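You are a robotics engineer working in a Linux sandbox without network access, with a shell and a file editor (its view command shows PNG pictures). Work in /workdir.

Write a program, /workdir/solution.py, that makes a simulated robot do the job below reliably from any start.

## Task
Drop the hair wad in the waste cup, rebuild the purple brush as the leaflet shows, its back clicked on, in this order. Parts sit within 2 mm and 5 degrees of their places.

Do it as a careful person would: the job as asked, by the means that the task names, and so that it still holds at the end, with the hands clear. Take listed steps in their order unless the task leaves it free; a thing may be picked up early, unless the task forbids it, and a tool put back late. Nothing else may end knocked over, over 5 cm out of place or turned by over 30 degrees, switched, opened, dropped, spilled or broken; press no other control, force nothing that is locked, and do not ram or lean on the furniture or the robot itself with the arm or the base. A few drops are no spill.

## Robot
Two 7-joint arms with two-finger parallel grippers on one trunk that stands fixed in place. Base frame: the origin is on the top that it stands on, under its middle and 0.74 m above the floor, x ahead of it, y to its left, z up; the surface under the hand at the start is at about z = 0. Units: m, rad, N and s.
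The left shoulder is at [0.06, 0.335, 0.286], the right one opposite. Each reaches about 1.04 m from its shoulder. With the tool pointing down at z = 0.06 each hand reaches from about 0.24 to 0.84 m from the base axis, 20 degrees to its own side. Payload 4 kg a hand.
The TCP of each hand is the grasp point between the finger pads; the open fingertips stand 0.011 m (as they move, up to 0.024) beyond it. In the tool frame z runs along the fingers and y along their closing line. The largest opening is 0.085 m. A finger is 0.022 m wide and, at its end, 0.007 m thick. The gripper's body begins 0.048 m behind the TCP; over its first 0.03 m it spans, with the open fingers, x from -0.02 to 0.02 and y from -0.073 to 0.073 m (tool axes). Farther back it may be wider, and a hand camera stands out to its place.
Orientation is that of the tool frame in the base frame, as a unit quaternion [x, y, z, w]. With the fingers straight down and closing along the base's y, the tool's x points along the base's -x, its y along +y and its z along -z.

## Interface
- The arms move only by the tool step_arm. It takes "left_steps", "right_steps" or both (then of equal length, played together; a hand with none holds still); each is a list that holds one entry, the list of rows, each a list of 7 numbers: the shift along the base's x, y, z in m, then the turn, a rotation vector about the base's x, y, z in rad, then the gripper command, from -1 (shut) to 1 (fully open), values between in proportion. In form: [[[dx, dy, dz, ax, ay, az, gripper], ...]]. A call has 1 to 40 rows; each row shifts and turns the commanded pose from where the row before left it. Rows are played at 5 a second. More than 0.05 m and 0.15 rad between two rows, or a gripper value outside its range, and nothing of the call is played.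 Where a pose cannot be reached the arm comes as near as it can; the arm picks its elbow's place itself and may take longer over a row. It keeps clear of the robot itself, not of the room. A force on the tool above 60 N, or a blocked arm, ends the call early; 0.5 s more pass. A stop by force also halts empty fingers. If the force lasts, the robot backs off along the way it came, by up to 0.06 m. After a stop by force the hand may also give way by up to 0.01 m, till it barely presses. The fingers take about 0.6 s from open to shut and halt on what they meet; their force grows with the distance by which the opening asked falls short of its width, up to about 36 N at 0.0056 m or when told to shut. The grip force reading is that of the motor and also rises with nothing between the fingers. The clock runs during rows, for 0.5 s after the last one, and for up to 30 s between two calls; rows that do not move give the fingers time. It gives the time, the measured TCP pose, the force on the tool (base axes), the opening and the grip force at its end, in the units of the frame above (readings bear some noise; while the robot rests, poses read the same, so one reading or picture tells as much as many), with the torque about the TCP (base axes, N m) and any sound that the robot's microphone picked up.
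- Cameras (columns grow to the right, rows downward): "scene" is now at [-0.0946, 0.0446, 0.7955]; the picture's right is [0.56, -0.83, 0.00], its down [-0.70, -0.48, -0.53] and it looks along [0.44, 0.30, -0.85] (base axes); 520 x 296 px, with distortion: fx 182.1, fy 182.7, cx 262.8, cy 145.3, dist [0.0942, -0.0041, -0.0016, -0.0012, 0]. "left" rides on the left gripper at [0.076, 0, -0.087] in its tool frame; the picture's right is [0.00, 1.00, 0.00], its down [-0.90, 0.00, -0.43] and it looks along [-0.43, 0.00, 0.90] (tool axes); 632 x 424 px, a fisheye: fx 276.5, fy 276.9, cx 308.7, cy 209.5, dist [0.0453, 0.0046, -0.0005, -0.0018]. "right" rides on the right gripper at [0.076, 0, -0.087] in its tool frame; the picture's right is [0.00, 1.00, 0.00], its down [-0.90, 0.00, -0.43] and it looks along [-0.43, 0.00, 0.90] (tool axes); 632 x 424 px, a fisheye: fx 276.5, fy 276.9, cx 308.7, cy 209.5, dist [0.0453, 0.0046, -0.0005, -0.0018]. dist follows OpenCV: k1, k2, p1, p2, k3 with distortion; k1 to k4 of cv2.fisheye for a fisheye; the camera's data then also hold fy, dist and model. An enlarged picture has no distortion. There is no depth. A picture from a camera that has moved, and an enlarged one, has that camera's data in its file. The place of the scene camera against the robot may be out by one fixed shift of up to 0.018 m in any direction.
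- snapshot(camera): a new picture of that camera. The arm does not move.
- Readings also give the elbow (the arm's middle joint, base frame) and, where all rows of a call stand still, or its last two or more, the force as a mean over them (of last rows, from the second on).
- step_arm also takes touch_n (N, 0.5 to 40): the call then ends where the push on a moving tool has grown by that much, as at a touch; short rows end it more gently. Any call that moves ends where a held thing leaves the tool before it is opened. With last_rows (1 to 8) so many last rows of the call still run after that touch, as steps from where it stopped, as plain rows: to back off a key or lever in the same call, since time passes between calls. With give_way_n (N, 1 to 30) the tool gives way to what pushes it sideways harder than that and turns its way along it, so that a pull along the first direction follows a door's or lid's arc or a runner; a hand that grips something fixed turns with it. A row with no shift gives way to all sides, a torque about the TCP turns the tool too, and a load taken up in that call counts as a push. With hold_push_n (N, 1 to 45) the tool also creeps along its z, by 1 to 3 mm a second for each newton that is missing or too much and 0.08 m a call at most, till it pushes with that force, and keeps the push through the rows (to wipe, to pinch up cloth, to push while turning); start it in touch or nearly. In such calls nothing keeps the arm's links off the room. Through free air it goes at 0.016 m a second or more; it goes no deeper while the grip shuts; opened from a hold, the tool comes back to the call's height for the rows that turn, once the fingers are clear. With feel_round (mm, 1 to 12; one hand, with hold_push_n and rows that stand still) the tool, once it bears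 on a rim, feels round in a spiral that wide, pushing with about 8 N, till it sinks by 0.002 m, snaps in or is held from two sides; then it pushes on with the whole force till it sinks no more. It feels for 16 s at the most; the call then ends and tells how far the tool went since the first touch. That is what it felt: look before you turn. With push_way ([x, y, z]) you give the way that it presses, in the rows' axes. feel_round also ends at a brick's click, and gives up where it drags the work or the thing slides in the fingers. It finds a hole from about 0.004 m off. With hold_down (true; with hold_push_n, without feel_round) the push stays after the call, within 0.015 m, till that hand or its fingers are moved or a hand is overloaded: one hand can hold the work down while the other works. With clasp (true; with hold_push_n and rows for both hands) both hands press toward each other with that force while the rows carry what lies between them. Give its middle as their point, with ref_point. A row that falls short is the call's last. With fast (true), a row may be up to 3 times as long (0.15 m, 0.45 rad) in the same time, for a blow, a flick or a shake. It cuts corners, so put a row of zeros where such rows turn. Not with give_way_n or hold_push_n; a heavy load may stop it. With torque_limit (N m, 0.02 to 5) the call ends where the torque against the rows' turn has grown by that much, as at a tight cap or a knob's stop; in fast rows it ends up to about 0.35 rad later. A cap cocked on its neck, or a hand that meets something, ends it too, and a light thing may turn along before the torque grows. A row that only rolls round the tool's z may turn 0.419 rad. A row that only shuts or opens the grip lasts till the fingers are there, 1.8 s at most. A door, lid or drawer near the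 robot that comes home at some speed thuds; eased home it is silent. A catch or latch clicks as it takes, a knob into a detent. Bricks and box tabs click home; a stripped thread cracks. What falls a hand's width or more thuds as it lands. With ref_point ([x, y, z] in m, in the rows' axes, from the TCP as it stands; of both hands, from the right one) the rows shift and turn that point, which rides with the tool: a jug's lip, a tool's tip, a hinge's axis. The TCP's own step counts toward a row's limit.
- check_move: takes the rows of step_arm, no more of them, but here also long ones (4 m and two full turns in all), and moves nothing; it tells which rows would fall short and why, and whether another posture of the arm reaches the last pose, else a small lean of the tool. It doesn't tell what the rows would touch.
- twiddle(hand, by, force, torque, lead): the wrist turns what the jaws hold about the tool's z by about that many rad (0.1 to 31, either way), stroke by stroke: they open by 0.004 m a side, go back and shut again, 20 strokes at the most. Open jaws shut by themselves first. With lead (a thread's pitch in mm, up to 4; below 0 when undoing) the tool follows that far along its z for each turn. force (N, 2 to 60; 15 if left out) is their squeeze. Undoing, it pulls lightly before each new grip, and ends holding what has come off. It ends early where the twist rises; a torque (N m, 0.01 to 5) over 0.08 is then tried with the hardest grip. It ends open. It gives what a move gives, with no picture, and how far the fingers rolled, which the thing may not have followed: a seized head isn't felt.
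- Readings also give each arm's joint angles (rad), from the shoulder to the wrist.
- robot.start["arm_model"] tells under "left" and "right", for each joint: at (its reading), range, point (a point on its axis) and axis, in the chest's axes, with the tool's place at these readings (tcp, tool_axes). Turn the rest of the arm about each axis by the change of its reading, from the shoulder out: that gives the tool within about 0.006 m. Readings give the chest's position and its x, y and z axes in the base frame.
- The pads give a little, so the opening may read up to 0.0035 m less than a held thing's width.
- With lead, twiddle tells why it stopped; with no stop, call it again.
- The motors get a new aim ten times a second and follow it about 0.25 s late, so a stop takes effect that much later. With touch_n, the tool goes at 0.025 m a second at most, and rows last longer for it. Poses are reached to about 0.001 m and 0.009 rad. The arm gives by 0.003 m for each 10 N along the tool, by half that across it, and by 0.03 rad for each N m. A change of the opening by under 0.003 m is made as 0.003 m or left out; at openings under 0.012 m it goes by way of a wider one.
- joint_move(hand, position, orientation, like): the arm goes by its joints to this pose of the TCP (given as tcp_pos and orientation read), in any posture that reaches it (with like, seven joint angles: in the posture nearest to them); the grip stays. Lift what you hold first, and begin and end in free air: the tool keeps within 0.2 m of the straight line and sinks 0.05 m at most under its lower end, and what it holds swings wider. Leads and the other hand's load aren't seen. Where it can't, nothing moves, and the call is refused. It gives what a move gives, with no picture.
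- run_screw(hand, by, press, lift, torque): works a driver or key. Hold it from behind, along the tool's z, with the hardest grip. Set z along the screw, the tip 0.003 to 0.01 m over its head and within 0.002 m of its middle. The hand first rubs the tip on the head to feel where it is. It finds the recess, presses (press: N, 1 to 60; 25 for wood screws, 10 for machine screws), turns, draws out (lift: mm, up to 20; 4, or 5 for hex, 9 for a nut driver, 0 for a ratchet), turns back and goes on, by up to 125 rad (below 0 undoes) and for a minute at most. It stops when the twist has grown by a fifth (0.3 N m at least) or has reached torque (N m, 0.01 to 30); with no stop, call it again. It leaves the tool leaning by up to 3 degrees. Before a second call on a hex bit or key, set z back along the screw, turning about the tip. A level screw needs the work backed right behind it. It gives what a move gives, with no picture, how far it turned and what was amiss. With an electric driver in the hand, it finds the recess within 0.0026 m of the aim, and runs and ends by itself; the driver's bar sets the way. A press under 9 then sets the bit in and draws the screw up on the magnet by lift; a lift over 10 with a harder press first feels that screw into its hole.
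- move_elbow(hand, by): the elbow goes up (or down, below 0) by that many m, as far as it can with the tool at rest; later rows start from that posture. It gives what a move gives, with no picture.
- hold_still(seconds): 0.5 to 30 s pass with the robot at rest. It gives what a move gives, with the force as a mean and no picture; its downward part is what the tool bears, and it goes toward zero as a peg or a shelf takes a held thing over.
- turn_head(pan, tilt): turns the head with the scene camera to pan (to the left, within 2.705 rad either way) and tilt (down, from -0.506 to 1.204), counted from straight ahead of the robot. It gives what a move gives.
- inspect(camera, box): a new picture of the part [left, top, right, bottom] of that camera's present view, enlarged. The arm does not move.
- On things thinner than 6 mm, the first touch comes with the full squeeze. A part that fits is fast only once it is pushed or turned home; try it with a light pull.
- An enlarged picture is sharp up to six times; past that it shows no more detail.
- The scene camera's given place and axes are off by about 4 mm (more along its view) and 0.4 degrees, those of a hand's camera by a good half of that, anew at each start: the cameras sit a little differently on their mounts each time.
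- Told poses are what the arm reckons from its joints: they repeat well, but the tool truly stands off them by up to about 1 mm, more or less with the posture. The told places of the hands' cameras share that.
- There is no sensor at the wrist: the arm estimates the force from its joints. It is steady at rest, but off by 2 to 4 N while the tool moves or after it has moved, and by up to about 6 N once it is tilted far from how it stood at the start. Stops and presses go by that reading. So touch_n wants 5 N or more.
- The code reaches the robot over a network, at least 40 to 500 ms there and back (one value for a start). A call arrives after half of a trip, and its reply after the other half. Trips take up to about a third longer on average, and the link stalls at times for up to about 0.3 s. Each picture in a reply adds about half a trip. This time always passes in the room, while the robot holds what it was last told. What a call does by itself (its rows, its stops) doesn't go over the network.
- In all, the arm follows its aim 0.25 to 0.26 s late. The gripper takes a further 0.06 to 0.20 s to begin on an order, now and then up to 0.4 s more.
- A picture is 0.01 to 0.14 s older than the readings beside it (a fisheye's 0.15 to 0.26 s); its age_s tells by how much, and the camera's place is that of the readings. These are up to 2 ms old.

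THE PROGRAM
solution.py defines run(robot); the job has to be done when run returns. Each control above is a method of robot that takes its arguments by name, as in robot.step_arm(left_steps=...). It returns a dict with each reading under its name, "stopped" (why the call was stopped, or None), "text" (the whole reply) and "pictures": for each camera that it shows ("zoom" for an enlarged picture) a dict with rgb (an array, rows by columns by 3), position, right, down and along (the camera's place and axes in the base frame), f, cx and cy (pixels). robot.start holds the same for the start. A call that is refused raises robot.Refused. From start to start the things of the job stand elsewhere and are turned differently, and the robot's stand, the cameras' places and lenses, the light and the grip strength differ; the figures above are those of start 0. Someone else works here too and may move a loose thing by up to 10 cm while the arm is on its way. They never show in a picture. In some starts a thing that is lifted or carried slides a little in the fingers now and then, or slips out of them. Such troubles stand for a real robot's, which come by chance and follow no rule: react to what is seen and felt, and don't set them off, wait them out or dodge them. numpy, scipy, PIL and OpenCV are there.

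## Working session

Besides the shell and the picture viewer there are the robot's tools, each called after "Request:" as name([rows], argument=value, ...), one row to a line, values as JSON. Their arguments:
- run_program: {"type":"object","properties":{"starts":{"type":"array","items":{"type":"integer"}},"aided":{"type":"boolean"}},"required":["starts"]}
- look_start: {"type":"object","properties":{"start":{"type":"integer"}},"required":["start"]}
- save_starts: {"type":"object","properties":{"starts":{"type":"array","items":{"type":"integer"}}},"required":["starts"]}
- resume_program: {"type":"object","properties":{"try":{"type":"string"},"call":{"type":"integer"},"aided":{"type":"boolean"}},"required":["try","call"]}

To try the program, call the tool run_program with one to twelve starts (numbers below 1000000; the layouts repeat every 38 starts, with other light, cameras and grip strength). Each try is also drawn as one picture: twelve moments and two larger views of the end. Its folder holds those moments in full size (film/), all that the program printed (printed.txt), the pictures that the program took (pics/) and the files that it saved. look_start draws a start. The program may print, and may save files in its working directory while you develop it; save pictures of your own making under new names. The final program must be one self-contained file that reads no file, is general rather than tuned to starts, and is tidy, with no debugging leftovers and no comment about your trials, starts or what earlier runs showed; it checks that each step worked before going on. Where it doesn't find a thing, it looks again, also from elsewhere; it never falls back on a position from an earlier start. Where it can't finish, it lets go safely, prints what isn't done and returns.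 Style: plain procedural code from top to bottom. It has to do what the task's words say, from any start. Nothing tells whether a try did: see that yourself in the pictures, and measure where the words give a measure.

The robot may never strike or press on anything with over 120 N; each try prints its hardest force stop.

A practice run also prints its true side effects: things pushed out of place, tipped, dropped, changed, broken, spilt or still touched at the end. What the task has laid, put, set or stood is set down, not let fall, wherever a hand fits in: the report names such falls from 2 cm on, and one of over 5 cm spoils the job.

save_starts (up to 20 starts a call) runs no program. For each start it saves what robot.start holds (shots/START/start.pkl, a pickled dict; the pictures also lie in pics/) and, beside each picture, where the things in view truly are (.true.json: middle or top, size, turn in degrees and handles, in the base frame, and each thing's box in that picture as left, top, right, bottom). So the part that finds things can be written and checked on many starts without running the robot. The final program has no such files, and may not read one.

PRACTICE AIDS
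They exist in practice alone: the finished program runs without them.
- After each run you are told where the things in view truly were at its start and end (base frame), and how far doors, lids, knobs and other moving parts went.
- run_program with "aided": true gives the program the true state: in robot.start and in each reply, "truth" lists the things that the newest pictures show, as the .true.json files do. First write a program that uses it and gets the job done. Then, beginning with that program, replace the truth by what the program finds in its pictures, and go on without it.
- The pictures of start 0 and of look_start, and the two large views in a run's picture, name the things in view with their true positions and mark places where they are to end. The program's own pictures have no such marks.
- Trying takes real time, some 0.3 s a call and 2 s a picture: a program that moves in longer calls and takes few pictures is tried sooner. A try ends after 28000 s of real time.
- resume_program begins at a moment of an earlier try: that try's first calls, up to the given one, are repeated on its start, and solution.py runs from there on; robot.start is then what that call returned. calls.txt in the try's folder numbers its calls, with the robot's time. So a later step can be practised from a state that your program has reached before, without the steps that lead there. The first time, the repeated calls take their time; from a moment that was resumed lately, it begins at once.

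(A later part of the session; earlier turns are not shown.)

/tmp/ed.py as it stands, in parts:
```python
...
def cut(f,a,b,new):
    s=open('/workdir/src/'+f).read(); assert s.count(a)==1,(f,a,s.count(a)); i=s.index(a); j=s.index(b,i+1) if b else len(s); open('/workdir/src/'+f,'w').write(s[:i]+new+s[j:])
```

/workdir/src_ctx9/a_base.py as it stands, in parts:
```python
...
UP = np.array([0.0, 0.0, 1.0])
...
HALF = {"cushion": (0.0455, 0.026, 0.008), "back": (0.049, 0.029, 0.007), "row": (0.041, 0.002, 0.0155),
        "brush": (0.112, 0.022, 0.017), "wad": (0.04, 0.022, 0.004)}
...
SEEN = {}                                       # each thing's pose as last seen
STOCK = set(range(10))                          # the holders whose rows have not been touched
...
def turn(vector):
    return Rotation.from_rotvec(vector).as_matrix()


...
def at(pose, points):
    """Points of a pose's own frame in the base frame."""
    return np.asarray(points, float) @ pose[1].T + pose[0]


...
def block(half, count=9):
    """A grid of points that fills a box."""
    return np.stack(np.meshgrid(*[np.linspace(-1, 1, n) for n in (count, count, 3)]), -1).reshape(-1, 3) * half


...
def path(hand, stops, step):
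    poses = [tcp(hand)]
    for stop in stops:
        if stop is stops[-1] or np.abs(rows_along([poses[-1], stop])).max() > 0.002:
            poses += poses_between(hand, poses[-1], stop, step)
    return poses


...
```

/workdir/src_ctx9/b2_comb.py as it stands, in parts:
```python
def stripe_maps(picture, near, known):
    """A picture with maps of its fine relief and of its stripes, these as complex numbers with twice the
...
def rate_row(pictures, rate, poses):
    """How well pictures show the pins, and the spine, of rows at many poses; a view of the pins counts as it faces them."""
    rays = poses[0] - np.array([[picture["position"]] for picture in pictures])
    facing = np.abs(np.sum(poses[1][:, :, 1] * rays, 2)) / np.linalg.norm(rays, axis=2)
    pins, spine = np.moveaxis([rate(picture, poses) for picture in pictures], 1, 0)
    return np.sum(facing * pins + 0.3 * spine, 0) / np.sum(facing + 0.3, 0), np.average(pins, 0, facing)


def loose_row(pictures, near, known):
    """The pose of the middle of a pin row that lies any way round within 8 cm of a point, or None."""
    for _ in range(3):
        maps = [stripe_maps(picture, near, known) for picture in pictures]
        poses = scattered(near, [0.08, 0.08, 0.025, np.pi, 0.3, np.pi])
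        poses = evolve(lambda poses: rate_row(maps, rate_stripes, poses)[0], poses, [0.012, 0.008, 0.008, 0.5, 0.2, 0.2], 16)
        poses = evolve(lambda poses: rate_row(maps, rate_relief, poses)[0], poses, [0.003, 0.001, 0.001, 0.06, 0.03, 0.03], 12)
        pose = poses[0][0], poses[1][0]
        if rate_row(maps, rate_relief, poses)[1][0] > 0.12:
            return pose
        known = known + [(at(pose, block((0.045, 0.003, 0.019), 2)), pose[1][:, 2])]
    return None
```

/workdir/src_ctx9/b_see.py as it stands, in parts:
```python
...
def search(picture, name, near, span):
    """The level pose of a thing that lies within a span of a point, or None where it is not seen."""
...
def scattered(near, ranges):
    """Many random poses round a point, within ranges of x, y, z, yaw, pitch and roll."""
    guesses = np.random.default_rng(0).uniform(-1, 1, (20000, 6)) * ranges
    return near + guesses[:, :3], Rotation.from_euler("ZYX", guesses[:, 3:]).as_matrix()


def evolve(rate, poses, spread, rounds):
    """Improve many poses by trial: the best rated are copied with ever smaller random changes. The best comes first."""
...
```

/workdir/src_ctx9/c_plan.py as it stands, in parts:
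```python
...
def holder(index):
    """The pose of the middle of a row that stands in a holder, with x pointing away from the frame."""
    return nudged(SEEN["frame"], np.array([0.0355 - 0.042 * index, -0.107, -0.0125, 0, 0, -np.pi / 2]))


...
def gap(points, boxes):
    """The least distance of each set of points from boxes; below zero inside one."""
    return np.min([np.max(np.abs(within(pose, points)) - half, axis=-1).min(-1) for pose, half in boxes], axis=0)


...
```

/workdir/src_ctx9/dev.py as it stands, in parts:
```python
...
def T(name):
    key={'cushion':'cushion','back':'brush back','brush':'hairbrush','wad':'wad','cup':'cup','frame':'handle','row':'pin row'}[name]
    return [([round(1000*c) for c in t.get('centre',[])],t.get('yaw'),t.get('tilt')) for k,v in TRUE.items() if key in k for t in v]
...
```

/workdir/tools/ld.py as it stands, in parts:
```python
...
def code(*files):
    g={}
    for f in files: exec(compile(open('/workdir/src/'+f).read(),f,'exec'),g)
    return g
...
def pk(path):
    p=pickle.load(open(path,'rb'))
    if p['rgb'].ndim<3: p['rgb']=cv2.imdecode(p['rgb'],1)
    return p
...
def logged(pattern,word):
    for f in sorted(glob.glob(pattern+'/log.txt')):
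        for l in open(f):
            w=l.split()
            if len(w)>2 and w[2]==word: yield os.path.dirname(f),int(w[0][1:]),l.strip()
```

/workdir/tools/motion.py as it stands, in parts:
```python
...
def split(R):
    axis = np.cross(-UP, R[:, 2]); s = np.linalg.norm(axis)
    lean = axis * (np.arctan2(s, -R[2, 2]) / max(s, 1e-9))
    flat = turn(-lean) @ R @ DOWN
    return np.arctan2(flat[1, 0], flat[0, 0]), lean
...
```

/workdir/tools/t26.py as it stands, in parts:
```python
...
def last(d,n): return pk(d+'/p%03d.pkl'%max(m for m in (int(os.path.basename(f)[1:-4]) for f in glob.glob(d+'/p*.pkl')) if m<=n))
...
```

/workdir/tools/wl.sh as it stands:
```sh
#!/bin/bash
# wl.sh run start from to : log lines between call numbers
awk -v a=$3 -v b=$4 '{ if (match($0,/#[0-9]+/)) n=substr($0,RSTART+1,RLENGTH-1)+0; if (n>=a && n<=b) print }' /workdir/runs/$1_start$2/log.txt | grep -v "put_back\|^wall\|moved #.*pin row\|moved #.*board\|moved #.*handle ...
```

View /workdir/view/a.png

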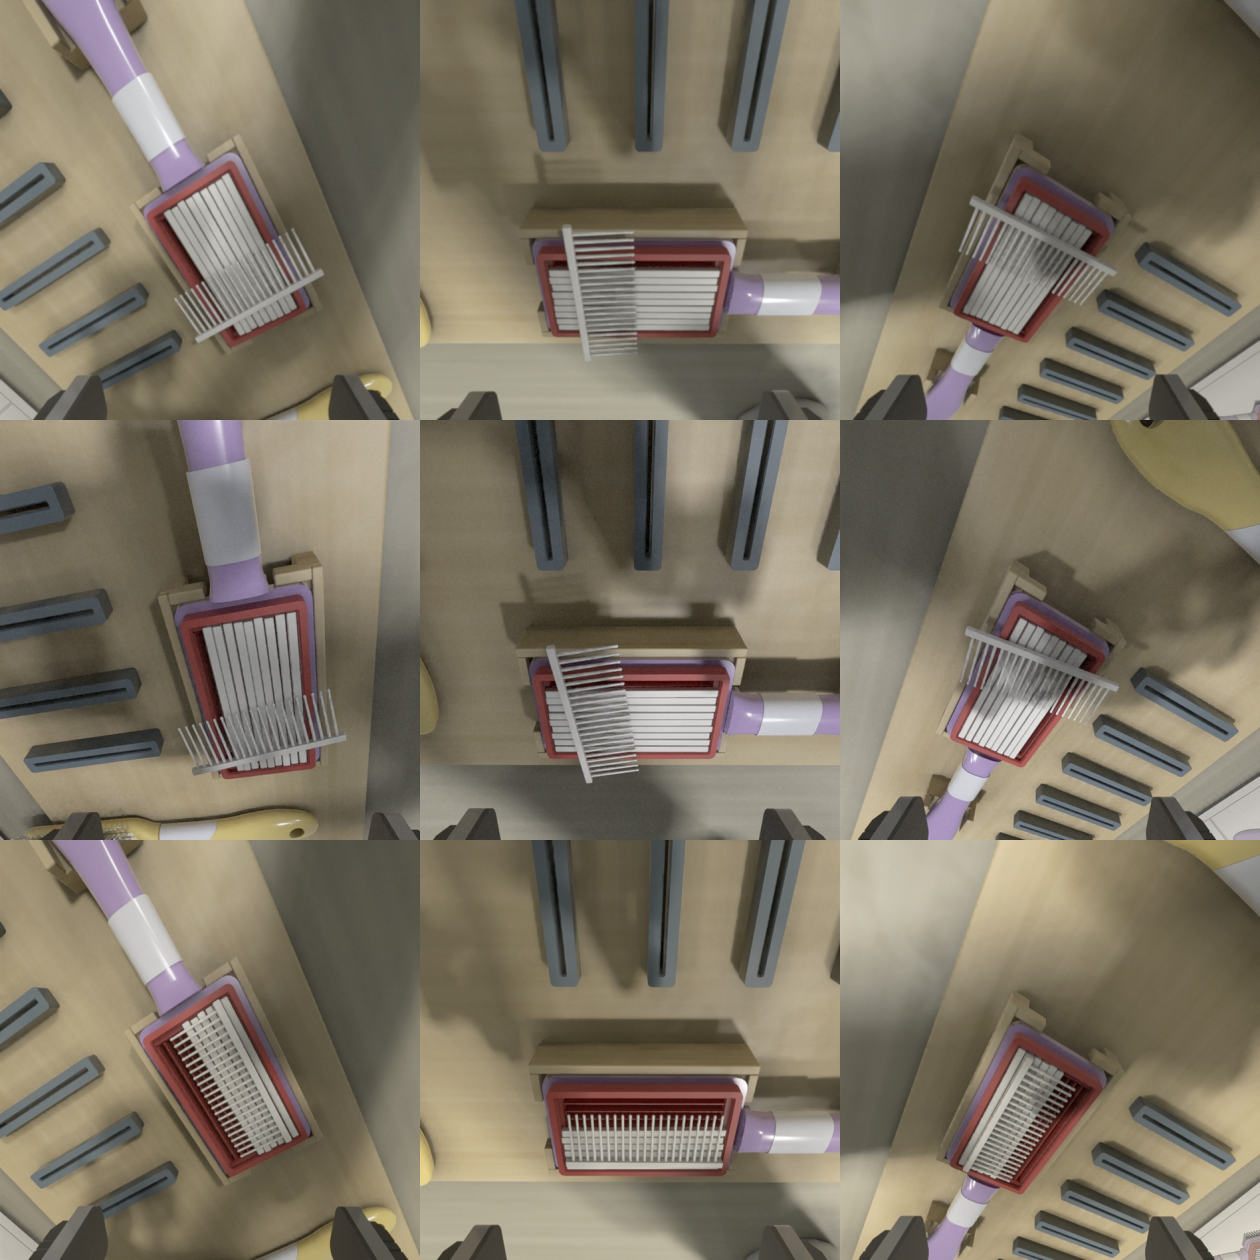

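```bash
cd /workdir; cat > tools/t30.py <<'E'
# flat-on-cushion search on all saved triples near the frame
import sys,time,re; sys.path.insert(0,'/workdir/tools')
from ld import *
g=code('a_base.py','b_see.py','b2_comb.py','c_plan.py','d_wad.py','e_parts.py','f_rows.py'); globals().update({k:v for k,v in g.items() if not k.startswith('__')})
seen=set()
for pat in sys.argv[1:]:
  for d,n,l in logged(pat,'loose_row'):
    fs=[f for f in sorted(glob.glob(f'{d}/p*.pkl'),key=lambda f:int(os.path.basename(f)[1:-4])) if int(os.path.basename(f)[1:-4])<=n][-3:]
    near=np.r_[[float(x) for x in re.search(r'near \[([^\]]*)\]',l).group(1).split()],0.025]
    key=(d,tuple(near),l.split(' T[')[1])
    if key in seen: continue
    seen.add(key)
    pics=[pk(f) for f in fs]; fr=pics[-1]['seen']['frame']
    if np.linalg.norm((near-fr[0])[:2])>0.08: continue
    t0=time.time()
    maps=[stripe_maps(p,near,[]) for p in pics]
    poses=scattered(fr[0]+0.0095*UP,[0.03,0.045,0.0,np.pi,0,0]); poses=poses[0],poses[1]@turn([np.pi/2-0.04,0,0])
    poses=evolve(lambda p: rate_row(maps,rate_relief,p)[0],poses,[0.004,0.0005,0.004,0.02,0.04,0.02],14)
    a,b=rate_row(maps,rate_relief,poses)
    print(d[5:],n,np.round(poses[0][0]*1000),np.round(poses[1][0][:,2],2),'%.2f %.2f'%(a[0],b[0]),'old',l.split()[3][:4],'T',l.split(' T[')[1][:60],'%.1fs'%(time.time()-t0))
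E
python3 tools/t30.py 'runs/040_*' 'runs/03[2-9]_*' 2>&1 | head -70
```

```text
040_start11 166 [307. 414.  49.] [ 0.94 -0.34  0.08] 0.94 0.93 old [307 T ([307, 415, 49], 70.0, 86)] 3.0s
040_start11 198 [299. 413.  49.] [-1.   -0.   -0.02] 0.28 0.06 old [254 T ([256, 439, 27], 90.0, 13)] 3.2s
040_start11 461 [296. 435.  50.] [-0.13  0.99  0.03] 0.83 0.81 old None T ([297, 436, 49], 8.0, 88)] 3.3s
040_start11 474 [297. 435.  50.] [-0.13  0.99  0.05] 0.83 0.79 old None T ([297, 436, 49], 8.0, 88)] 3.4s
040_start11 487 [297. 436.  50.] [-0.13  0.99  0.04] 0.82 0.82 old None T ([297, 436, 49], 8.0, 88)] 3.3s
040_start13 157 [263. 458.  48.] [-1.    0.02  0.01] 0.29 0.04 old [353 T ([354, 449, 21], 0.0, 57)] 3.3s
040_start13 297 [262. 470.  48.] [-1.    0.   -0.01] 0.27 0.02 old [352 T ([352, 490, 20], 0.0, 58)] 3.4s
040_start13 433 [274. 470.  49.] [-1.    0.02 -0.06] 0.30 0.07 old [296 T ([296, 513, 21], -71.0, 58)] 3.7s
040_start17 127 [261. 462.  51.] [-0.34  0.94  0.06] 0.30 0.22 old [288 T ([282, 471, 40], 28.0, 74)] 3.3s
040_start17 158 [232. 464.  49.] [-1.   -0.    0.03] 0.24 0.04 old [283 T ([283, 466, 39], 38.0, 68)] 2.4s
040_start17 190 [268. 452.  50.] [-0.62  0.78  0.02] 0.26 0.18 old [282 T ([282, 466, 39], 45.0, 64)] 2.6s
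040_start17 327 [237. 473.  48.] [-0.98  0.13  0.16] 0.90 0.89 old None T ([237, 473, 48], 82.0, 77)] 3.1s
040_start17 340 [237. 473.  49.] [-0.97  0.12  0.19] 0.92 0.91 old [237 T ([237, 473, 48], 82.0, 77)] 3.0s
040_start17 478 [242. 469.  49.] [-1.    0.    0.09] 0.88 0.86 old None T ([243, 469, 49], 90.0, 87)] 2.2s
040_start17 491 [242. 469.  49.] [-1.    0.01  0.09] 0.84 0.82 old None T ([243, 469, 49], 90.0, 87)] 2.9s
040_start17 504 [242. 469.  49.] [-0.99 -0.01  0.11] 0.88 0.87 old None T ([243, 469, 49], 90.0, 87)] 2.9s
040_start17 832 [235. 471.  49.] [-1.    0.03  0.1 ] 0.83 0.83 old None T ([236, 470, 49], 88.0, 87)] 3.7s
040_start17 859 [234. 470.  48.] [-1.    0.02  0.09] 0.78 0.81 old None T ([236, 470, 49], 88.0, 87)] 3.6s
040_start5 594 [233. 474.  50.] [-0.96  0.29  0.04] 0.91 0.90 old [233 T ([233, 473, 49], 73.0, 86)] 4.3s
040_start5 862 [246. 484.  50.] [-0.03  1.    0.05] 0.84 0.83 old None T ([246, 484, 49], 1.0, 88)] 4.3s
040_start5 875 [246. 483.  50.] [-0.03  1.    0.07] 0.80 0.76 old None T ([246, 484, 49], 1.0, 88)] 4.3s
040_start5 888 [246. 485.  50.] [-0.02  1.    0.04] 0.85 0.86 old None T ([246, 484, 49], 1.0, 88)] 4.4s
032_start0 127 [241. 473.  48.] [-0.94  0.32  0.14] 0.97 0.97 old [241 T ([241, 474, 47], 71.0, 78)] 4.3s
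032_start0 406 [246. 470.  48.] [-1.    0.01  0.02] 0.28 0.03 old [280 T ([280, 370, 33], 72.0, 84)] 4.1s
032_start11 83 [289. 408.  48.] [1.   0.01 0.05] 0.32 0.09 old [361 T ([364, 441, 37], 32.0, 14)] 3.8s
032_start11 197 [296. 383.  51.] [-0.92  0.38 -0.02] 0.90 0.88 old [296 T ([296, 383, 50], 67.0, 92)] 3.4s
032_start11 289 [295. 419.  49.] [-1.    0.02 -0.03] 0.29 0.03 old [346 T ([344, 390, 16], 90.0, 75)] 2.7s
032_start11 331 [268. 414.  50.] [ 0.99 -0.    0.13] 0.30 0.01 old [344 T ([344, 390, 16], 90.0, 76)] 2.9s
032_start11 447 [276. 419.  49.] [0.99 0.03 0.16] 0.31 0.01 old [352 T ([352, 389, 16], 90.0, 77)] 2.9s
032_start11 478 [304. 413.  49.] [-1.    0.    0.03] 0.30 0.06 old [352 T ([352, 389, 16], 90.0, 77)] 2.7s
032_start11 499 [277. 424.  49.] [0.99 0.02 0.16] 0.30 -0.00 old [352 T ([353, 388, 16], 90.0, 76)] 2.8s
032_start11 541 [310. 430.  48.] [0.81 0.59 0.05] 0.32 0.20 old [363 T ([364, 388, 16], 90.0, 76)] 2.7s
032_start11 572 [315. 412.  49.] [-1.   -0.01  0.04] 0.29 0.05 old [364 T ([364, 388, 16], 90.0, 76)] 3.5s
032_start11 593 [287. 424.  50.] [0.99 0.04 0.11] 0.30 0.00 old [364 T ([365, 387, 16], 90.0, 76)] 3.3s
032_start11 614 [295. 417.  49.] [0.99 0.04 0.14] 0.30 0.01 old [371 T ([371, 387, 16], 90.0, 76)] 3.8s
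032_start11 645 [294. 412.  50.] [0.98 0.   0.18] 0.30 0.02 old [371 T ([371, 387, 16], 90.0, 76)] 2.7s
032_start11 666 [295. 412.  50.] [0.98 0.02 0.18] 0.31 0.01 old [371 T ([371, 387, 16], 90.0, 76)] 2.5s
032_start11 687 [304. 423.  49.] [0.98 0.   0.18] 0.30 -0.00 old [381 T ([381, 386, 16], 90.0, 76)] 2.5s
032_start11 718 [331. 411.  49.] [-1.   -0.    0.02] 0.30 0.06 old [380 T ([381, 386, 16], 90.0, 76)] 3.6s
032_start11 739 [304. 417.  49.] [0.99 0.05 0.15] 0.31 0.00 old [380 T ([381, 386, 16], 90.0, 76)] 3.5s
032_start11 813 [338. 410.  49.] [-1.    0.    0.04] 0.31 0.07 old [387 T ([387, 385, 16], 90.0, 77)] 3.2s
032_start11 834 [310. 423.  48.] [0.99 0.03 0.13] 0.31 0.01 old [386 T ([387, 385, 16], 90.0, 77)] 3.4s
032_start11 855 [310. 416.  49.] [0.98 0.03 0.17] 0.31 0.00 old [387 T ([387, 385, 16], 90.0, 76)] 2.8s
032_start14 135 [225. 459.  48.] [1.   0.   0.04] 0.29 0.06 old [171 T ([172, 481, 9], 100.0, 63)] 3.5s
032_start14 225 [240. 469.  48.] [-1.   -0.01 -0.03] 0.31 0.05 old [287 T ([293, 374, 31], 49.0, 8)] 3.2s
032_start14 346 [244. 463.  49.] [-1.   -0.   -0.03] 0.30 0.07 old [294 T ([294, 458, 16], 90.0, 75)] 2.9s
032_start14 367 [216. 469.  48.] [1.   0.03 0.06] 0.29 0.01 old [293 T ([294, 458, 16], 90.0, 76)] 3.6s
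032_start14 410 [217. 469.  49.] [0.99 0.03 0.13] 0.30 -0.00 old [294 T ([294, 458, 16], 90.0, 77)] 3.3s
032_start14 484 [217. 469.  48.] [0.98 0.02 0.19] 0.30 0.00 old [293 T ([294, 458, 16], 90.0, 77)] 3.4s
032_start14 506 [219. 471.  48.] [0.99 0.04 0.13] 0.29 0.00 old [297 T ([297, 459, 16], 90.0, 77)] 2.5s
032_start14 538 [222. 475.  49.] [0.99 0.   0.15] 0.29 0.00 old [298 T ([300, 459, 16], 90.0, 76)] 3.0s
032_start14 601 [222. 482.  50.] [0.99 0.01 0.15] 0.30 0.02 old [299 T ([300, 459, 16], 90.0, 76), ([358, 380, 27], 0.0, 4)] 3.3s
032_start14 697 [263. 466.  51.] [-1.    0.03 -0.  ] 0.30 0.06 old [301 T ([312, 459, 16], 89.0, 76)] 3.5s
032_start14 729 [263. 477.  49.] [-1.    0.02 -0.  ] 0.29 0.04 old [312 T ([312, 459, 16], 89.0, 76), ([368, 380, 27], -1.0, 4)] 3.6s
032_start14 751 [235. 469.  50.] [ 0.99 -0.01  0.14] 0.30 0.01 old [311 T ([312, 459, 16], 89.0, 76)] 3.0s
032_start14 772 [240. 473.  49.] [0.99 0.01 0.14] 0.30 0.00 old [316 T ([317, 459, 16], 88.0, 76)] 3.9s
032_start14 803 [266. 472.  48.] [-1.    0.04 -0.01] 0.30 0.04 old [317 T ([317, 459, 16], 88.0, 76)] 4.0s
032_start14 824 [239. 473.  47.] [ 1.   -0.01  0.08] 0.29 0.00 old [316 T ([317, 459, 16], 88.0, 76)] 3.8s
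032_start14 869 [241. 487.  49.] [ 0.99 -0.01  0.1 ] 0.29 0.02 old [317 T ([318, 459, 16], 88.0, 77)] 3.8s
032_start14 901 [240. 470.  49.] [ 1.   -0.02  0.09] 0.29 0.01 old [317 T ([318, 459, 16], 88.0, 76), ([373, 379, 27], -2.0, 4)] 3.5s
032_start14 922 [241. 469.  49.] [0.99 0.   0.17] 0.30 0.01 old [317 T ([318, 459, 16], 88.0, 76)] 3.8s
032_start5 113 [229. 475.  49.] [0.81 0.55 0.18] 0.27 0.09 old [339 T ([338, 485, 26], 13.0, 88)] 3.8s
032_start5 205 [236. 465.  50.] [-0.9   0.41  0.13] 0.96 0.97 old [236 T ([236, 464, 48], 66.0, 83)] 4.0s
032_start5 296 [240. 464.  50.] [-0.99  0.08  0.07] 0.95 0.97 old [240 T ([240, 463, 49], 86.0, 88)] 3.8s
032_start7 113 [236. 473.  48.] [-0.98  0.16  0.14] 0.96 0.95 old [236 T ([236, 474, 47], 81.0, 78)] 3.5s
032_start7 358 [243. 472.  49.] [-1.    0.01  0.05] 0.31 0.07 old [290 T ([289, 392, 20], 48.0, 86)] 3.3s
032_start9 113 [225. 452.  49.] [ 1.   -0.01 -0.03] 0.24 0.03 old [282 T ([282, 496, 40], 47.0, 63)] 2.5s
032_start9 207 [267. 421.  50.] [-0.98  0.18  0.1 ] 0.74 0.71 old [266 T ([266, 414, 50], 79.0, 81)] 4.0s
037_start1 155 [307. 415.  50.] [1.   0.01 0.02] 0.22 0.04 old [185 T ([186, 423, 1], 78.0, 88)] 3.9s
037_start1 243 [294. 370.  51.] [-0.97  0.24  0.01] 0.83 0.80 old [292 T ([293, 367, 51], 77.0, 91)] 2.8s
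```

```bash
cd /workdir; python3 - <<'E'
import sys; sys.path.insert(0,'tools')
from ed import *
cut('b2_comb.py','def loose_row(',None,'''def row_on_cushion(pictures):
    """The pose of the middle of a pin row that lies flat on top of the cushion, or None."""
    maps = [stripe_maps(picture, SEEN["frame"][0], []) for picture in pictures]
    places, turns = scattered(SEEN["frame"][0] + 0.0095 * UP, [0.03, 0.045, 0.0, np.pi, 0.0, 0.0])
    poses = evolve(lambda poses: rate_row(maps, rate_relief, poses)[0], (places, turns @ turn([1.53, 0, 0])),
                   [0.004, 0.0005, 0.004, 0.02, 0.04, 0.02], 14)
    return (poses[0][0], poses[1][0]) if rate_row(maps, rate_relief, poses)[1][0] > 0.55 else None


def loose_row(pictures, near):
    """The pose of the middle of a pin row that lies any way round within 8 cm of a point, or None.
    The rows that stand in their holders or sit in the cushion don't count."""
    stock = [(holder(index), HALF["row"]) for index in STOCK]
    known = [(at(pose, block((0.041, 0.002, 0.009), 2) + 0.0065 * UP), UP) for pose, _ in stock]
    known.append((at(SEEN["frame"], block((0.049, 0.029, 0.004), 2) + 0.004 * UP), SEEN["frame"][1][:, 0]))
    for _ in range(3):
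        maps = [stripe_maps(picture, near, known) for picture in pictures]
        poses = scattered(near, [0.08, 0.08, 0.025, np.pi, 0.3, np.pi])
        poses = evolve(lambda poses: rate_row(maps, rate_stripes, poses)[0], poses, [0.012, 0.008, 0.008, 0.5, 0.2, 0.2], 16)
        poses = evolve(lambda poses: rate_row(maps, rate_relief, poses)[0], poses, [0.003, 0.001, 0.001, 0.06, 0.03, 0.03], 12)
        pose = poses[0][0], poses[1][0]
        if rate_row(maps, rate_relief, poses)[1][0] > 0.12 and all(gap(pose[0][None], [box]) > 0.003 for box in stock):
            return pose
        known.append((at(pose, block((0.045, 0.003, 0.019), 2)), pose[1][:, 2]))
    return None


''')
E
cat > tools/t31.py <<'E'
# scores of the generic search on all saved triples: true vs false
import sys,time,re; sys.path.insert(0,'/workdir/tools')
from ld import *
g=code('a_base.py','b_see.py','b2_comb.py','c_plan.py','d_wad.py','e_parts.py','f_rows.py'); globals().update({k:v for k,v in g.items() if not k.startswith('__')})
seen=set(); last=[]
_rr=g['rate_row']
def rr(m,r,p):
    o=_rr(m,r,p); last[:]=[o[0][0],o[1][0]]; return o
g['rate_row']=rr
for pat in sys.argv[1:]:
  for d,n,l in logged(pat,'loose_row'):
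    fs=[f for f in sorted(glob.glob(f'{d}/p*.pkl'),key=lambda f:int(os.path.basename(f)[1:-4])) if int(os.path.basename(f)[1:-4])<=n][-3:]
    near=np.r_[[float(x) for x in re.search(r'near \[([^\]]*)\]',l).group(1).split()],0.025]
    T=eval('['+l.split(' T[')[1])
    key=(d,tuple(near),str([np.round(np.array(t[0])/15) for t in T]))
    if key in seen: continue
    seen.add(key)
    pics=[pk(f) for f in fs]; SEEN.clear(); SEEN.update(pics[-1]['seen']); STOCK.clear(); STOCK.update(pics[-1]['stock'])
    r=loose_row(pics,near); s=list(last)
    dn=min([np.linalg.norm(np.array(t[0][:2])/1000-near[:2]) for t in T]+[9])
    e=r and min([np.linalg.norm(np.array(t[0])-r[0]*1000) for t in T]+[999])
    print(d[5:],n,'far %.2f'%dn,'err',r and round(e,1),'%.2f %.2f'%tuple(s),T[:1],flush=True)
E
(python3 tools/t31.py 'runs/040_start5' 'runs/040_start13' 'runs/037_*' > /tmp/t31a.txt 2>&1 &) ; (python3 tools/t31.py 'runs/040_start11' 'runs/040_start17' 'runs/032_*' > /tmp/t31b.txt 2>&1 &); tools/wl.sh 040 5 95 175 | cut -c1-210; python3 tools/t18.py 040_start5:132 040_start5:387
```

```text
   moved #95 red brush cushion [0.157, 0.471, 0.08] [0.245, 0.471, 0.04] 90.0 0
#95 t166 fit cushion [245.6 470.7 40.1] y89.9 t0.4 share 0.89 guess [245.8 470.7 39.9] y90.0 t0.0 T[([245, 471, 40], 90.0, 0)]
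#95 t166 fit cushion [245.6 470.8 40.0] y89.9 t0.0 share 0.89 guess [245.8 470.7 39.9] y90.0 t0.0 T[([245, 471, 40], 90.0, 0)]
#95 t166 cushion_sits True
#95 t166 fit_cushion None
#99 t172 spine_at [352.8 505.5 27.5] y-0.0 t0.0 T([352, 505, 27], 0.0, 0)
#103 t178 close_on left [357.4 504.5 60.8] y0.1 t167.9 w0.0037 cost 0.0 q[-0.6  0.6 -0.2]
#107 t185 fit_ends d[-0.2 -0.1 -0.6] r[-0.4  0.5  0. ] s[0.95 0.56 0.8 ] c[229.5 470.6  71.2] t0.9 T([229, 471, 71], 90.0, 1)
#109 t0 INJECT row 0 [226.1 474.7 97.7] y89.6 t168.4
#111 SETBACK in sink the row slipped out 
#111 SETBACK in fit_row the row slipped out 
#116 t196 fit cushion [245.4 470.7 40.0] y89.9 t0.0 share 0.89 guess [245.6 470.8 40.0] y89.9 t0.0 T[([245, 471, 40], 90.0, 0)]
#116 t196 follow_board None
#120 t200 slot_cover 0 100 0 0 0 0 0 0 0 0 []
#120 t200 fit_row None
#124 t206 spine_at [352.8 463.7 27.5] y-0.0 t0.0 T([352, 463, 27], 0.0, 0)
#128 t212 close_on left [357.4 463.0 61.8] y0.3 t168.2 w0.0037 cost 0.0 q[-0.5  0.6 -0.2]
#132 t218 fit_ends d[12.8 -0.4 12.5] r[-0.2 -7.2 -0. ] s[0.5  0.34 0.85] c[229.1 483.4  84.5] t7.1 T([228, 470, 72], 90.0, 0)
#164 t253 sink False
   moved #169 red brush cushion [0.245, 0.471, 0.04] [0.246, 0.469, 0.04] 90.0 0
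#169 t258 fit_ends d[-21.6   1.4 -10.5] r[ 3.8 29.2 -0.1] s[0.48 0.73 0.32] c[226.8 449.3  61.9] t29.1 T([227, 454, 65], 91.0, 25)
  #170 !! left hand out of reach, approached as far as the arm can: row 3 (row 3: joint 4 at its end (1 is at the shoulder); short by 0.001 m and 0.052 rad)
  #171 !! left hand out of reach, approached as far as the arm can: row 1 (row 1: joint 4 at its end (1 is at the shoulder); short by 0.001 m and 0.087 rad)
  #172 !! left hand out of reach, approached as far as the arm can: row 1 (row 1: joint 4 at its end (1 is at the shoulder); short by 0.001 m and 0.07 rad)
  #173 !! left hand out of reach, approached as far as the arm can: row 1 (row 1: joint 4 at its end (1 is at the shoulder); short by 0.001 m and 0.07 rad)
  #174 !! left hand out of reach, approached as far as the arm can: row 1 (row 1: joint 4 at its end (1 is at the shoulder); short by 0.001 m and 0.07 rad)
```

View /workdir/view/a.png

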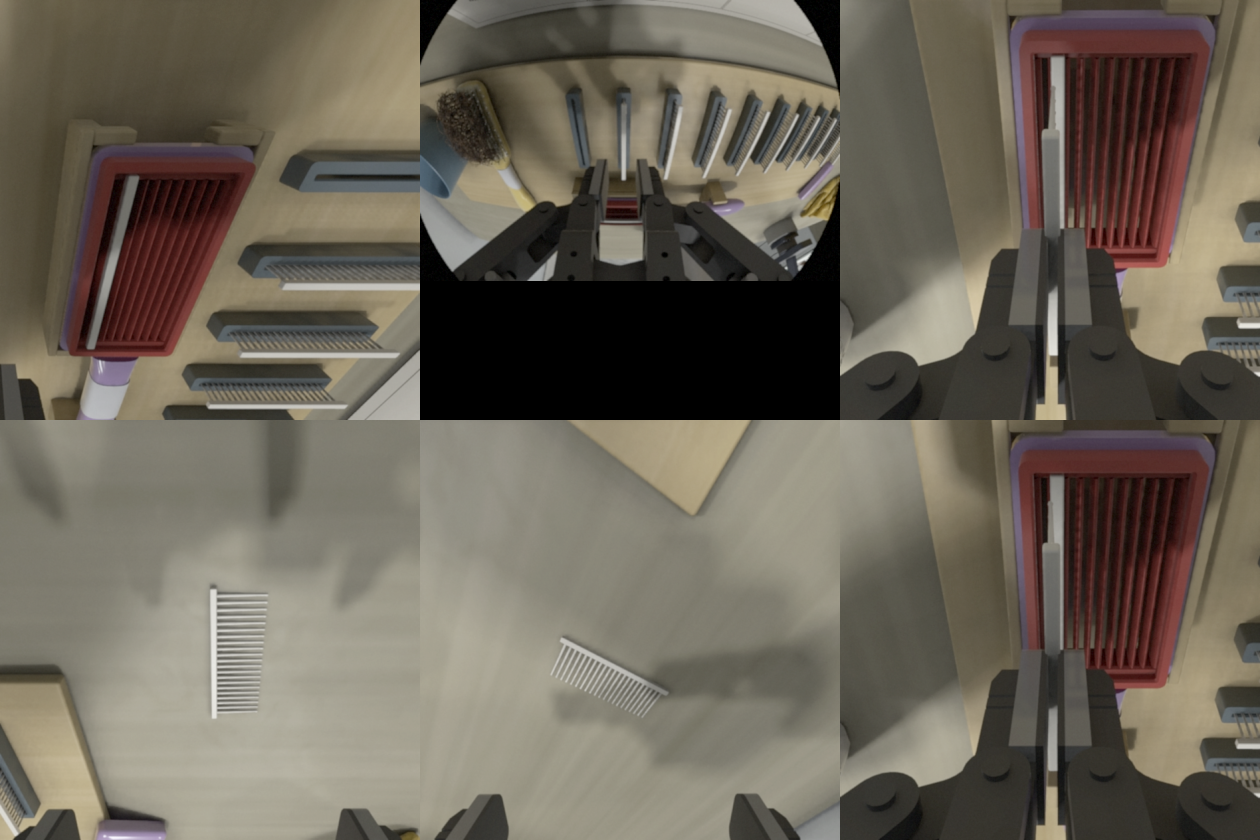

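```bash
cd /workdir; tools/wl.sh 040 5 230 345 | grep -v '!!' | cut -c1-230; grep '#30[0-9] !!' runs/040_start5/log.txt | cut -c1-250; grep -c "elbow" runs/040_*/log.txt; grep -h "fell short" runs/0[234]*/log.txt | awk '{print $4,$5,$6,$7,$8,$9}' | sort | uniq -c
```

```text
#233 t328 slot_cover 0 100 0 0 0 0 0 0 0 0 [([343, 448, 21], 0.0, 119)]
  #235 elbow left [-2.157, -0.44, -2.738, 1.438, -0.169, 1.297, -0.567]
#237 t336 free_spot [ 0.429 -0.029  0.   ]
  #241 elbow left [-2.944, -0.257, -2.529, 2.332, 0.045, 0.393, 2.443]
  #246 elbow left [-3.056, -0.55, -2.463, 1.902, -0.227, 1.035, 0.693]
  #251 elbow left [-3.047, -0.593, -1.958, 2.138, -0.883, 1.122, -0.487]
#253 t359 loose_row [344. 448.  21.] x[1. 0. 0.] z[ 0.   -0.88 -0.48] near [0.36 0.46] T[([343, 448, 21], 0.0, 119)]
#254 t359 best_grasp row of 412: ('left', 2.8, '[343.6 442.7 19.9] y-89.9 t180.0', 0.08)
  #257 elbow left [-3.053, -0.557, -2.423, 2.286, -0.745, 0.538, 2.787]
#259 t379 close_on left [344.6 443.0 24.3] y-89.9 t180.0 w0.0819 cost 2.8 q[-3.1 -0.7 -2.4]
  #263 elbow left [-2.231, -0.806, -2.817, 1.609, -0.34, 0.78, -2.007]
#267 t398 set_down left [427.6 -23.9 12.3] y90.0 t180.0
  #271 elbow left [-2.208, -0.707, -3.032, 1.45, 0.201, 1.073, 1.14]
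  #276 elbow left [-2.339, -0.81, -2.782, 1.276, -0.4, 1.349, -0.375]
  #281 elbow left [-2.265, -0.527, -2.82, 1.833, -0.475, 0.616, -2.344]
#283 t424 loose_row [428. -32.   1.] x[1.   0.   0.01] z[-0.    1.    0.05] near [ 0.43 -0.02] T[([428, -32, 1], -180.0, 88)]
  #285 elbow left [-2.964, -0.567, -2.763, 1.616, -0.892, 1.525, 0.572]
#294 t451 close_on right [427.9 -22.4 12.1] y-89.5 t179.8 w0.0819 cost 0.0 q[0.9 0.8 0.4]
  #298 elbow left [-2.833, -0.682, -2.916, 1.806, -1.059, 1.169, 0.667]
#300 t462 close_on left [432.5 -8.1 123.4] y-8.6 t133.8 w0.0037 cost 0.0 q[-2.6 -0.8 -2.7]
#303 t469 hand_over ok
#304 SETBACK in fit_row the left hand fell short 
#310 t488 set_down left [427.7 -13.7 66.9] y-90.0 t151.4
#314 SETBACK in follow_board the left hand fell short 
#314 SETBACK in fit_row the left hand fell short 
#318 t509 fit cushion [245.2 469.6 40.0] y90.3 t0.0 share 0.89 guess [245.2 470.0 40.0] y90.3 t0.0 T[([245, 470, 40], 90.0, 0)]
#318 t509 follow_board None
#322 t513 slot_cover 0 100 0 0 0 0 0 0 0 0 [([423, -29, 1], 86.0, 88)]
#325 t518 free_spot [ 0.429 -0.029  0.   ]
#339 t539 loose_row [423. -29.   2.] x[-0.07 -1.    0.  ] z[-1.    0.07  0.04] near [ 0.43 -0.01] T[([423, -29, 1], 86.0, 88)]
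#340 t539 best_grasp row of 312: ('left', 2.7, '[408.6 -28.2 7.6] y176.2 t179.8', 0.08)
#345 t561 close_on left [408.9 -29.0 12.9] y176.2 t179.6 w0.0819 cost 2.7 q[ 0.4  0.9 -0.6]
  #304 !! left hand out of reach, approached as far as the arm can: row 19 (row 19: joint 1 at its end (1 is at the shoulder); short by 0.017 m and 0.07 rad)
runs/040_start11/log.txt:1
runs/040_start13/log.txt:2
runs/040_start17/log.txt:2
runs/040_start5/log.txt:12
      3 bin_wad the right hand fell short
      4 close_on the left hand fell short
      3 find_in_depth the right hand fell short
     48 fit_back the left hand fell short
     29 fit_row the left hand fell short
     76 follow_board the left hand fell short
      5 free_spot the left hand fell short
      5 strip_brush the left hand fell short
```

```bash
cd /workdir; for f in runs/0{24,25,26,27,28,29,3*,40}*/log.txt; do n=$(grep elbow $f | awk '{v=$6; gsub(/[,\[]/,"",v); if (v>1.8||v<-1.8) c++} END{print c+0}'); m=$(grep -c elbow $f); [ $m -gt 0 ] && echo "$f $m $n"; done; cat /tmp/t31a.txt /tmp/t31b.txt | cut -c1-100
```

```text
runs/029_start0/log.txt 5 3
runs/029_start11/log.txt 7 7
runs/029_start14/log.txt 11 6
runs/029_start5/log.txt 12 6
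runs/029_start7/log.txt 10 3
runs/029_start9/log.txt 26 23
runs/032_start0/log.txt 1 1
runs/032_start11/log.txt 1 1
runs/032_start14/log.txt 1 1
runs/032_start5/log.txt 1 1
runs/032_start7/log.txt 1 1
runs/032_start9/log.txt 1 1
runs/034_start0/log.txt 1 1
runs/034_start10/log.txt 2 1
runs/034_start12/log.txt 3 1
runs/034_start16/log.txt 2 1
runs/034_start2/log.txt 1 1
runs/034_start22/log.txt 1 1
runs/034_start25/log.txt 1 1
runs/034_start4/log.txt 2 1
runs/035_start0/log.txt 3 1
runs/035_start10/log.txt 1 1
runs/035_start2/log.txt 1 1
runs/035_start25/log.txt 1 1
runs/035_start4/log.txt 1 1
runs/035_start7/log.txt 3 1
runs/036_start0/log.txt 3 1
runs/036_start10/log.txt 1 1
runs/036_start19/log.txt 1 1
runs/036_start2/log.txt 1 1
runs/036_start25/log.txt 1 1
runs/036_start7/log.txt 4 1
runs/037_start1/log.txt 1 1
runs/037_start14/log.txt 1 1
runs/037_start20/log.txt 1 1
runs/037_start3/log.txt 3 3
runs/037_start6/log.txt 2 1
runs/037_start9/log.txt 3 3
runs/039_start14/log.txt 1 1
runs/040_start11/log.txt 1 1
runs/040_start13/log.txt 2 2
runs/040_start17/log.txt 2 1
runs/040_start5/log.txt 12 1
040_start5 253 far 0.02 err 0.7 0.88 0.87 [([343, 448, 21], 0.0, 119)]
040_start5 283 far 0.01 err 0.5 0.91 0.88 [([428, -32, 1], -180.0, 88)]
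040_start5 339 far 0.02 err 0.9 0.87 0.85 [([423, -29, 1], 86.0, 88)]
040_start5 503 far 0.01 err 0.9 0.89 0.86 [([423, -32, 1], 180.0, 88)]
040_start5 594 far 0.01 err 1.0 0.91 0.90 [([233, 473, 49], 73.0, 86)]
040_start5 619 far 0.01 err 1.2 0.91 0.89 [([426, -34, 1], -1.0, 88)]
040_start5 727 far 0.04 err 1.1 0.84 0.78 [([353, 323, 21], 0.0, 56)]
040_start5 862 far 0.01 err None 0.41 0.01 [([246, 484, 49], 1.0, 88)]
040_start5 875 far 0.04 err None 0.28 -0.02 [([246, 484, 49], 1.0, 88)]
040_start11 166 far 0.02 err 0.6 0.94 0.93 [([307, 415, 49], 70.0, 86)]
040_start11 198 far 0.04 err 0.7 0.73 0.54 [([256, 439, 27], 90.0, 13)]
040_start11 223 far 0.00 err 1.2 0.92 0.90 [([473, -77, 1], 179.0, 88)]
040_start11 327 far 0.07 err 0.9 0.91 0.89 [([418, 244, 26], -36.0, 88)]
040_start11 352 far 0.01 err 1.3 0.92 0.91 [([474, -82, 1], 1.0, 88)]
040_start11 461 far 0.02 err None 0.36 0.01 [([297, 436, 49], 8.0, 88)]
040_start11 474 far 0.03 err None 0.27 0.00 [([297, 436, 49], 8.0, 88)]
040_start11 487 far 0.08 err None 0.40 -0.00 [([297, 436, 49], 8.0, 88)]
```

```bash
cd /workdir; grep -H elbow runs/0{3[2-9],40}*/log.txt | python3 -c "
import sys,re
for l in sys.stdin:
    q=eval(l[l.index('['):]); print(l.split('/')[1],l.split()[1],l.split()[3],q[:3])
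" | awk '{printf \"%s; \", $0}' 2>/dev/null || grep -H elbow runs/0{3[2-9],40}*/log.txt | sed 's/runs.//; s/.log.txt: *//; s/ elbow//' | cut -d, -f1-3 | paste -sd';' | cut -c1-3500
```

```text
032_start0wall {'step_arm': 971, 'joint_move': 18, 'snapshot': 30;032_start11wall {'step_arm': 1736, 'joint_move': 18, 'snapshot': 30;032_start14wall {'step_arm': 1856, 'joint_move': 18, 'snapshot': 38;032_start5wall {'step_arm': 800, 'joint_move': 18, 'snapshot': 28;032_start7wall {'step_arm': 1658, 'joint_move': 16, 'snapshot': 27;032_start9wall {'step_arm': 709, 'joint_move': 19, 'snapshot': 23;034_start0wall {'step_arm': 454, 'joint_move': 16, 'snapshot': 77;034_start10#43 left [0.555, 0.051, 1.098;034_start10wall {'step_arm': 454, 'joint_move': 15, 'snapshot': 97;034_start12#43 left [0.733, 0.073, 1.302;034_start12#93 left [0.641, 0.052, 1.192;034_start12wall {'step_arm': 323, 'joint_move': 15, 'snapshot': 51;034_start16#43 left [0.703, 0.059, 1.262;034_start16wall {'step_arm': 362, 'joint_move': 15, 'snapshot': 46;034_start2wall {'step_arm': 387, 'joint_move': 16, 'snapshot': 96;034_start22wall {'step_arm': 301, 'joint_move': 15, 'snapshot': 46;034_start25wall {'step_arm': 469, 'joint_move': 16, 'snapshot': 82;034_start4#43 left [0.757, 0.077, 1.335;034_start4wall {'step_arm': 476, 'joint_move': 16, 'snapshot': 88;035_start0#43 left [0.562, 0.052, 1.101;035_start0#63 left [1.065, -0.068, 1.333;035_start0wall {'step_arm': 657, 'joint_move': 20, 'snapshot': 85;035_start10wall {'step_arm': 673, 'joint_move': 22, 'snapshot': 137;035_start2wall {'step_arm': 468, 'joint_move': 19, 'snapshot': 54;035_start25wall {'step_arm': 830, 'joint_move': 18, 'snapshot': 156;035_start4wall {'step_arm': 467, 'joint_move': 19, 'snapshot': 62;035_start7#43 left [0.745, 0.073, 1.316;035_start7#85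 left [0.499, 0.045, 1.023;035_start7wall {'step_arm': 689, 'joint_move': 18, 'snapshot': 255;036_start0#43 left [1.304, -0.162, 1.667;036_start0#94 left [0.703, 0.063, 1.26;036_start0wall {'step_arm': 392, 'joint_move': 19, 'snapshot': 54;036_start10wall {'step_arm': 500, 'joint_move': 20, 'snapshot': 70;036_start19wall {'step_arm': 368, 'joint_move': 17, 'snapshot': 58;036_start2wall {'step_arm': 358, 'joint_move': 19, 'snapshot': 54;036_start25wall {'step_arm': 359, 'joint_move': 19, 'snapshot': 50;036_start7#43 left [0.705, 0.077, 1.278;036_start7#73 left [1.314, -0.157, 1.679;036_start7#132 left [0.641, 0.052, 1.187;036_start7wall {'step_arm': 535, 'joint_move': 19, 'snapshot': 81;037_start1wall {'step_arm': 967, 'joint_move': 18, 'snapshot': 40;037_start14wall {'step_arm': 1364, 'joint_move': 20, 'snapshot': 45;037_start20wall {'step_arm': 910, 'joint_move': 17, 'snapshot': 33;037_start3#412 right [-1.171, -0.021, -1.014;037_start3#453 right [-1.684, 0.134, -1.663;037_start3wall {'step_arm': 1317, 'joint_move': 17, 'snapshot': 50;037_start6#360 left [1.295, -0.201, 1.618;037_start6wall {'step_arm': 989, 'joint_move': 18, 'snapshot': 47;037_start9#464 right [-1.162, -0.017, -1.012;037_start9#543 left [-1.656, 0.29, -1.045;037_start9wall {'step_arm': 1997, 'joint_move': 20, 'snapshot': 146;039_start14wall {'step_arm': 70, 'snapshot': 17, 'move_elbow': 4} cpu 1;040_start11wall {'step_arm': 6851, 'joint_move': 11, 'snapshot': 49;040_start13#507 left [1.799, -0.286, 2.484;040_start13wall {'step_arm': 1208, 'joint_move': 11, 'snapshot': 30;040_start17#790 left [1.77, 0.124, 1.735;040_start17wall {'step_arm': 5447, 'joint_move': 11, 'snapshot': 45;040_start5#235 left [-2.157, -0.44, -2.738;040_start5#241 left [-2.944, -0.257, -2.529;040_start5#246 left [-3.056, -0.55, -2.463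;040_start5#251 left [-3.047, -0.593, -1.958;040_start5#257 left [-3.053, -0.557, -2.423;0Traceback (most recent call last):
  File "<string>", line 4, in <module>
    q=eval(l[l.index('['):]); print(l.split('/')[1],l.split()[1],l.split()[3],q[:3])
             ~~~~~~~^^^^^
ValueError: substring not found
```

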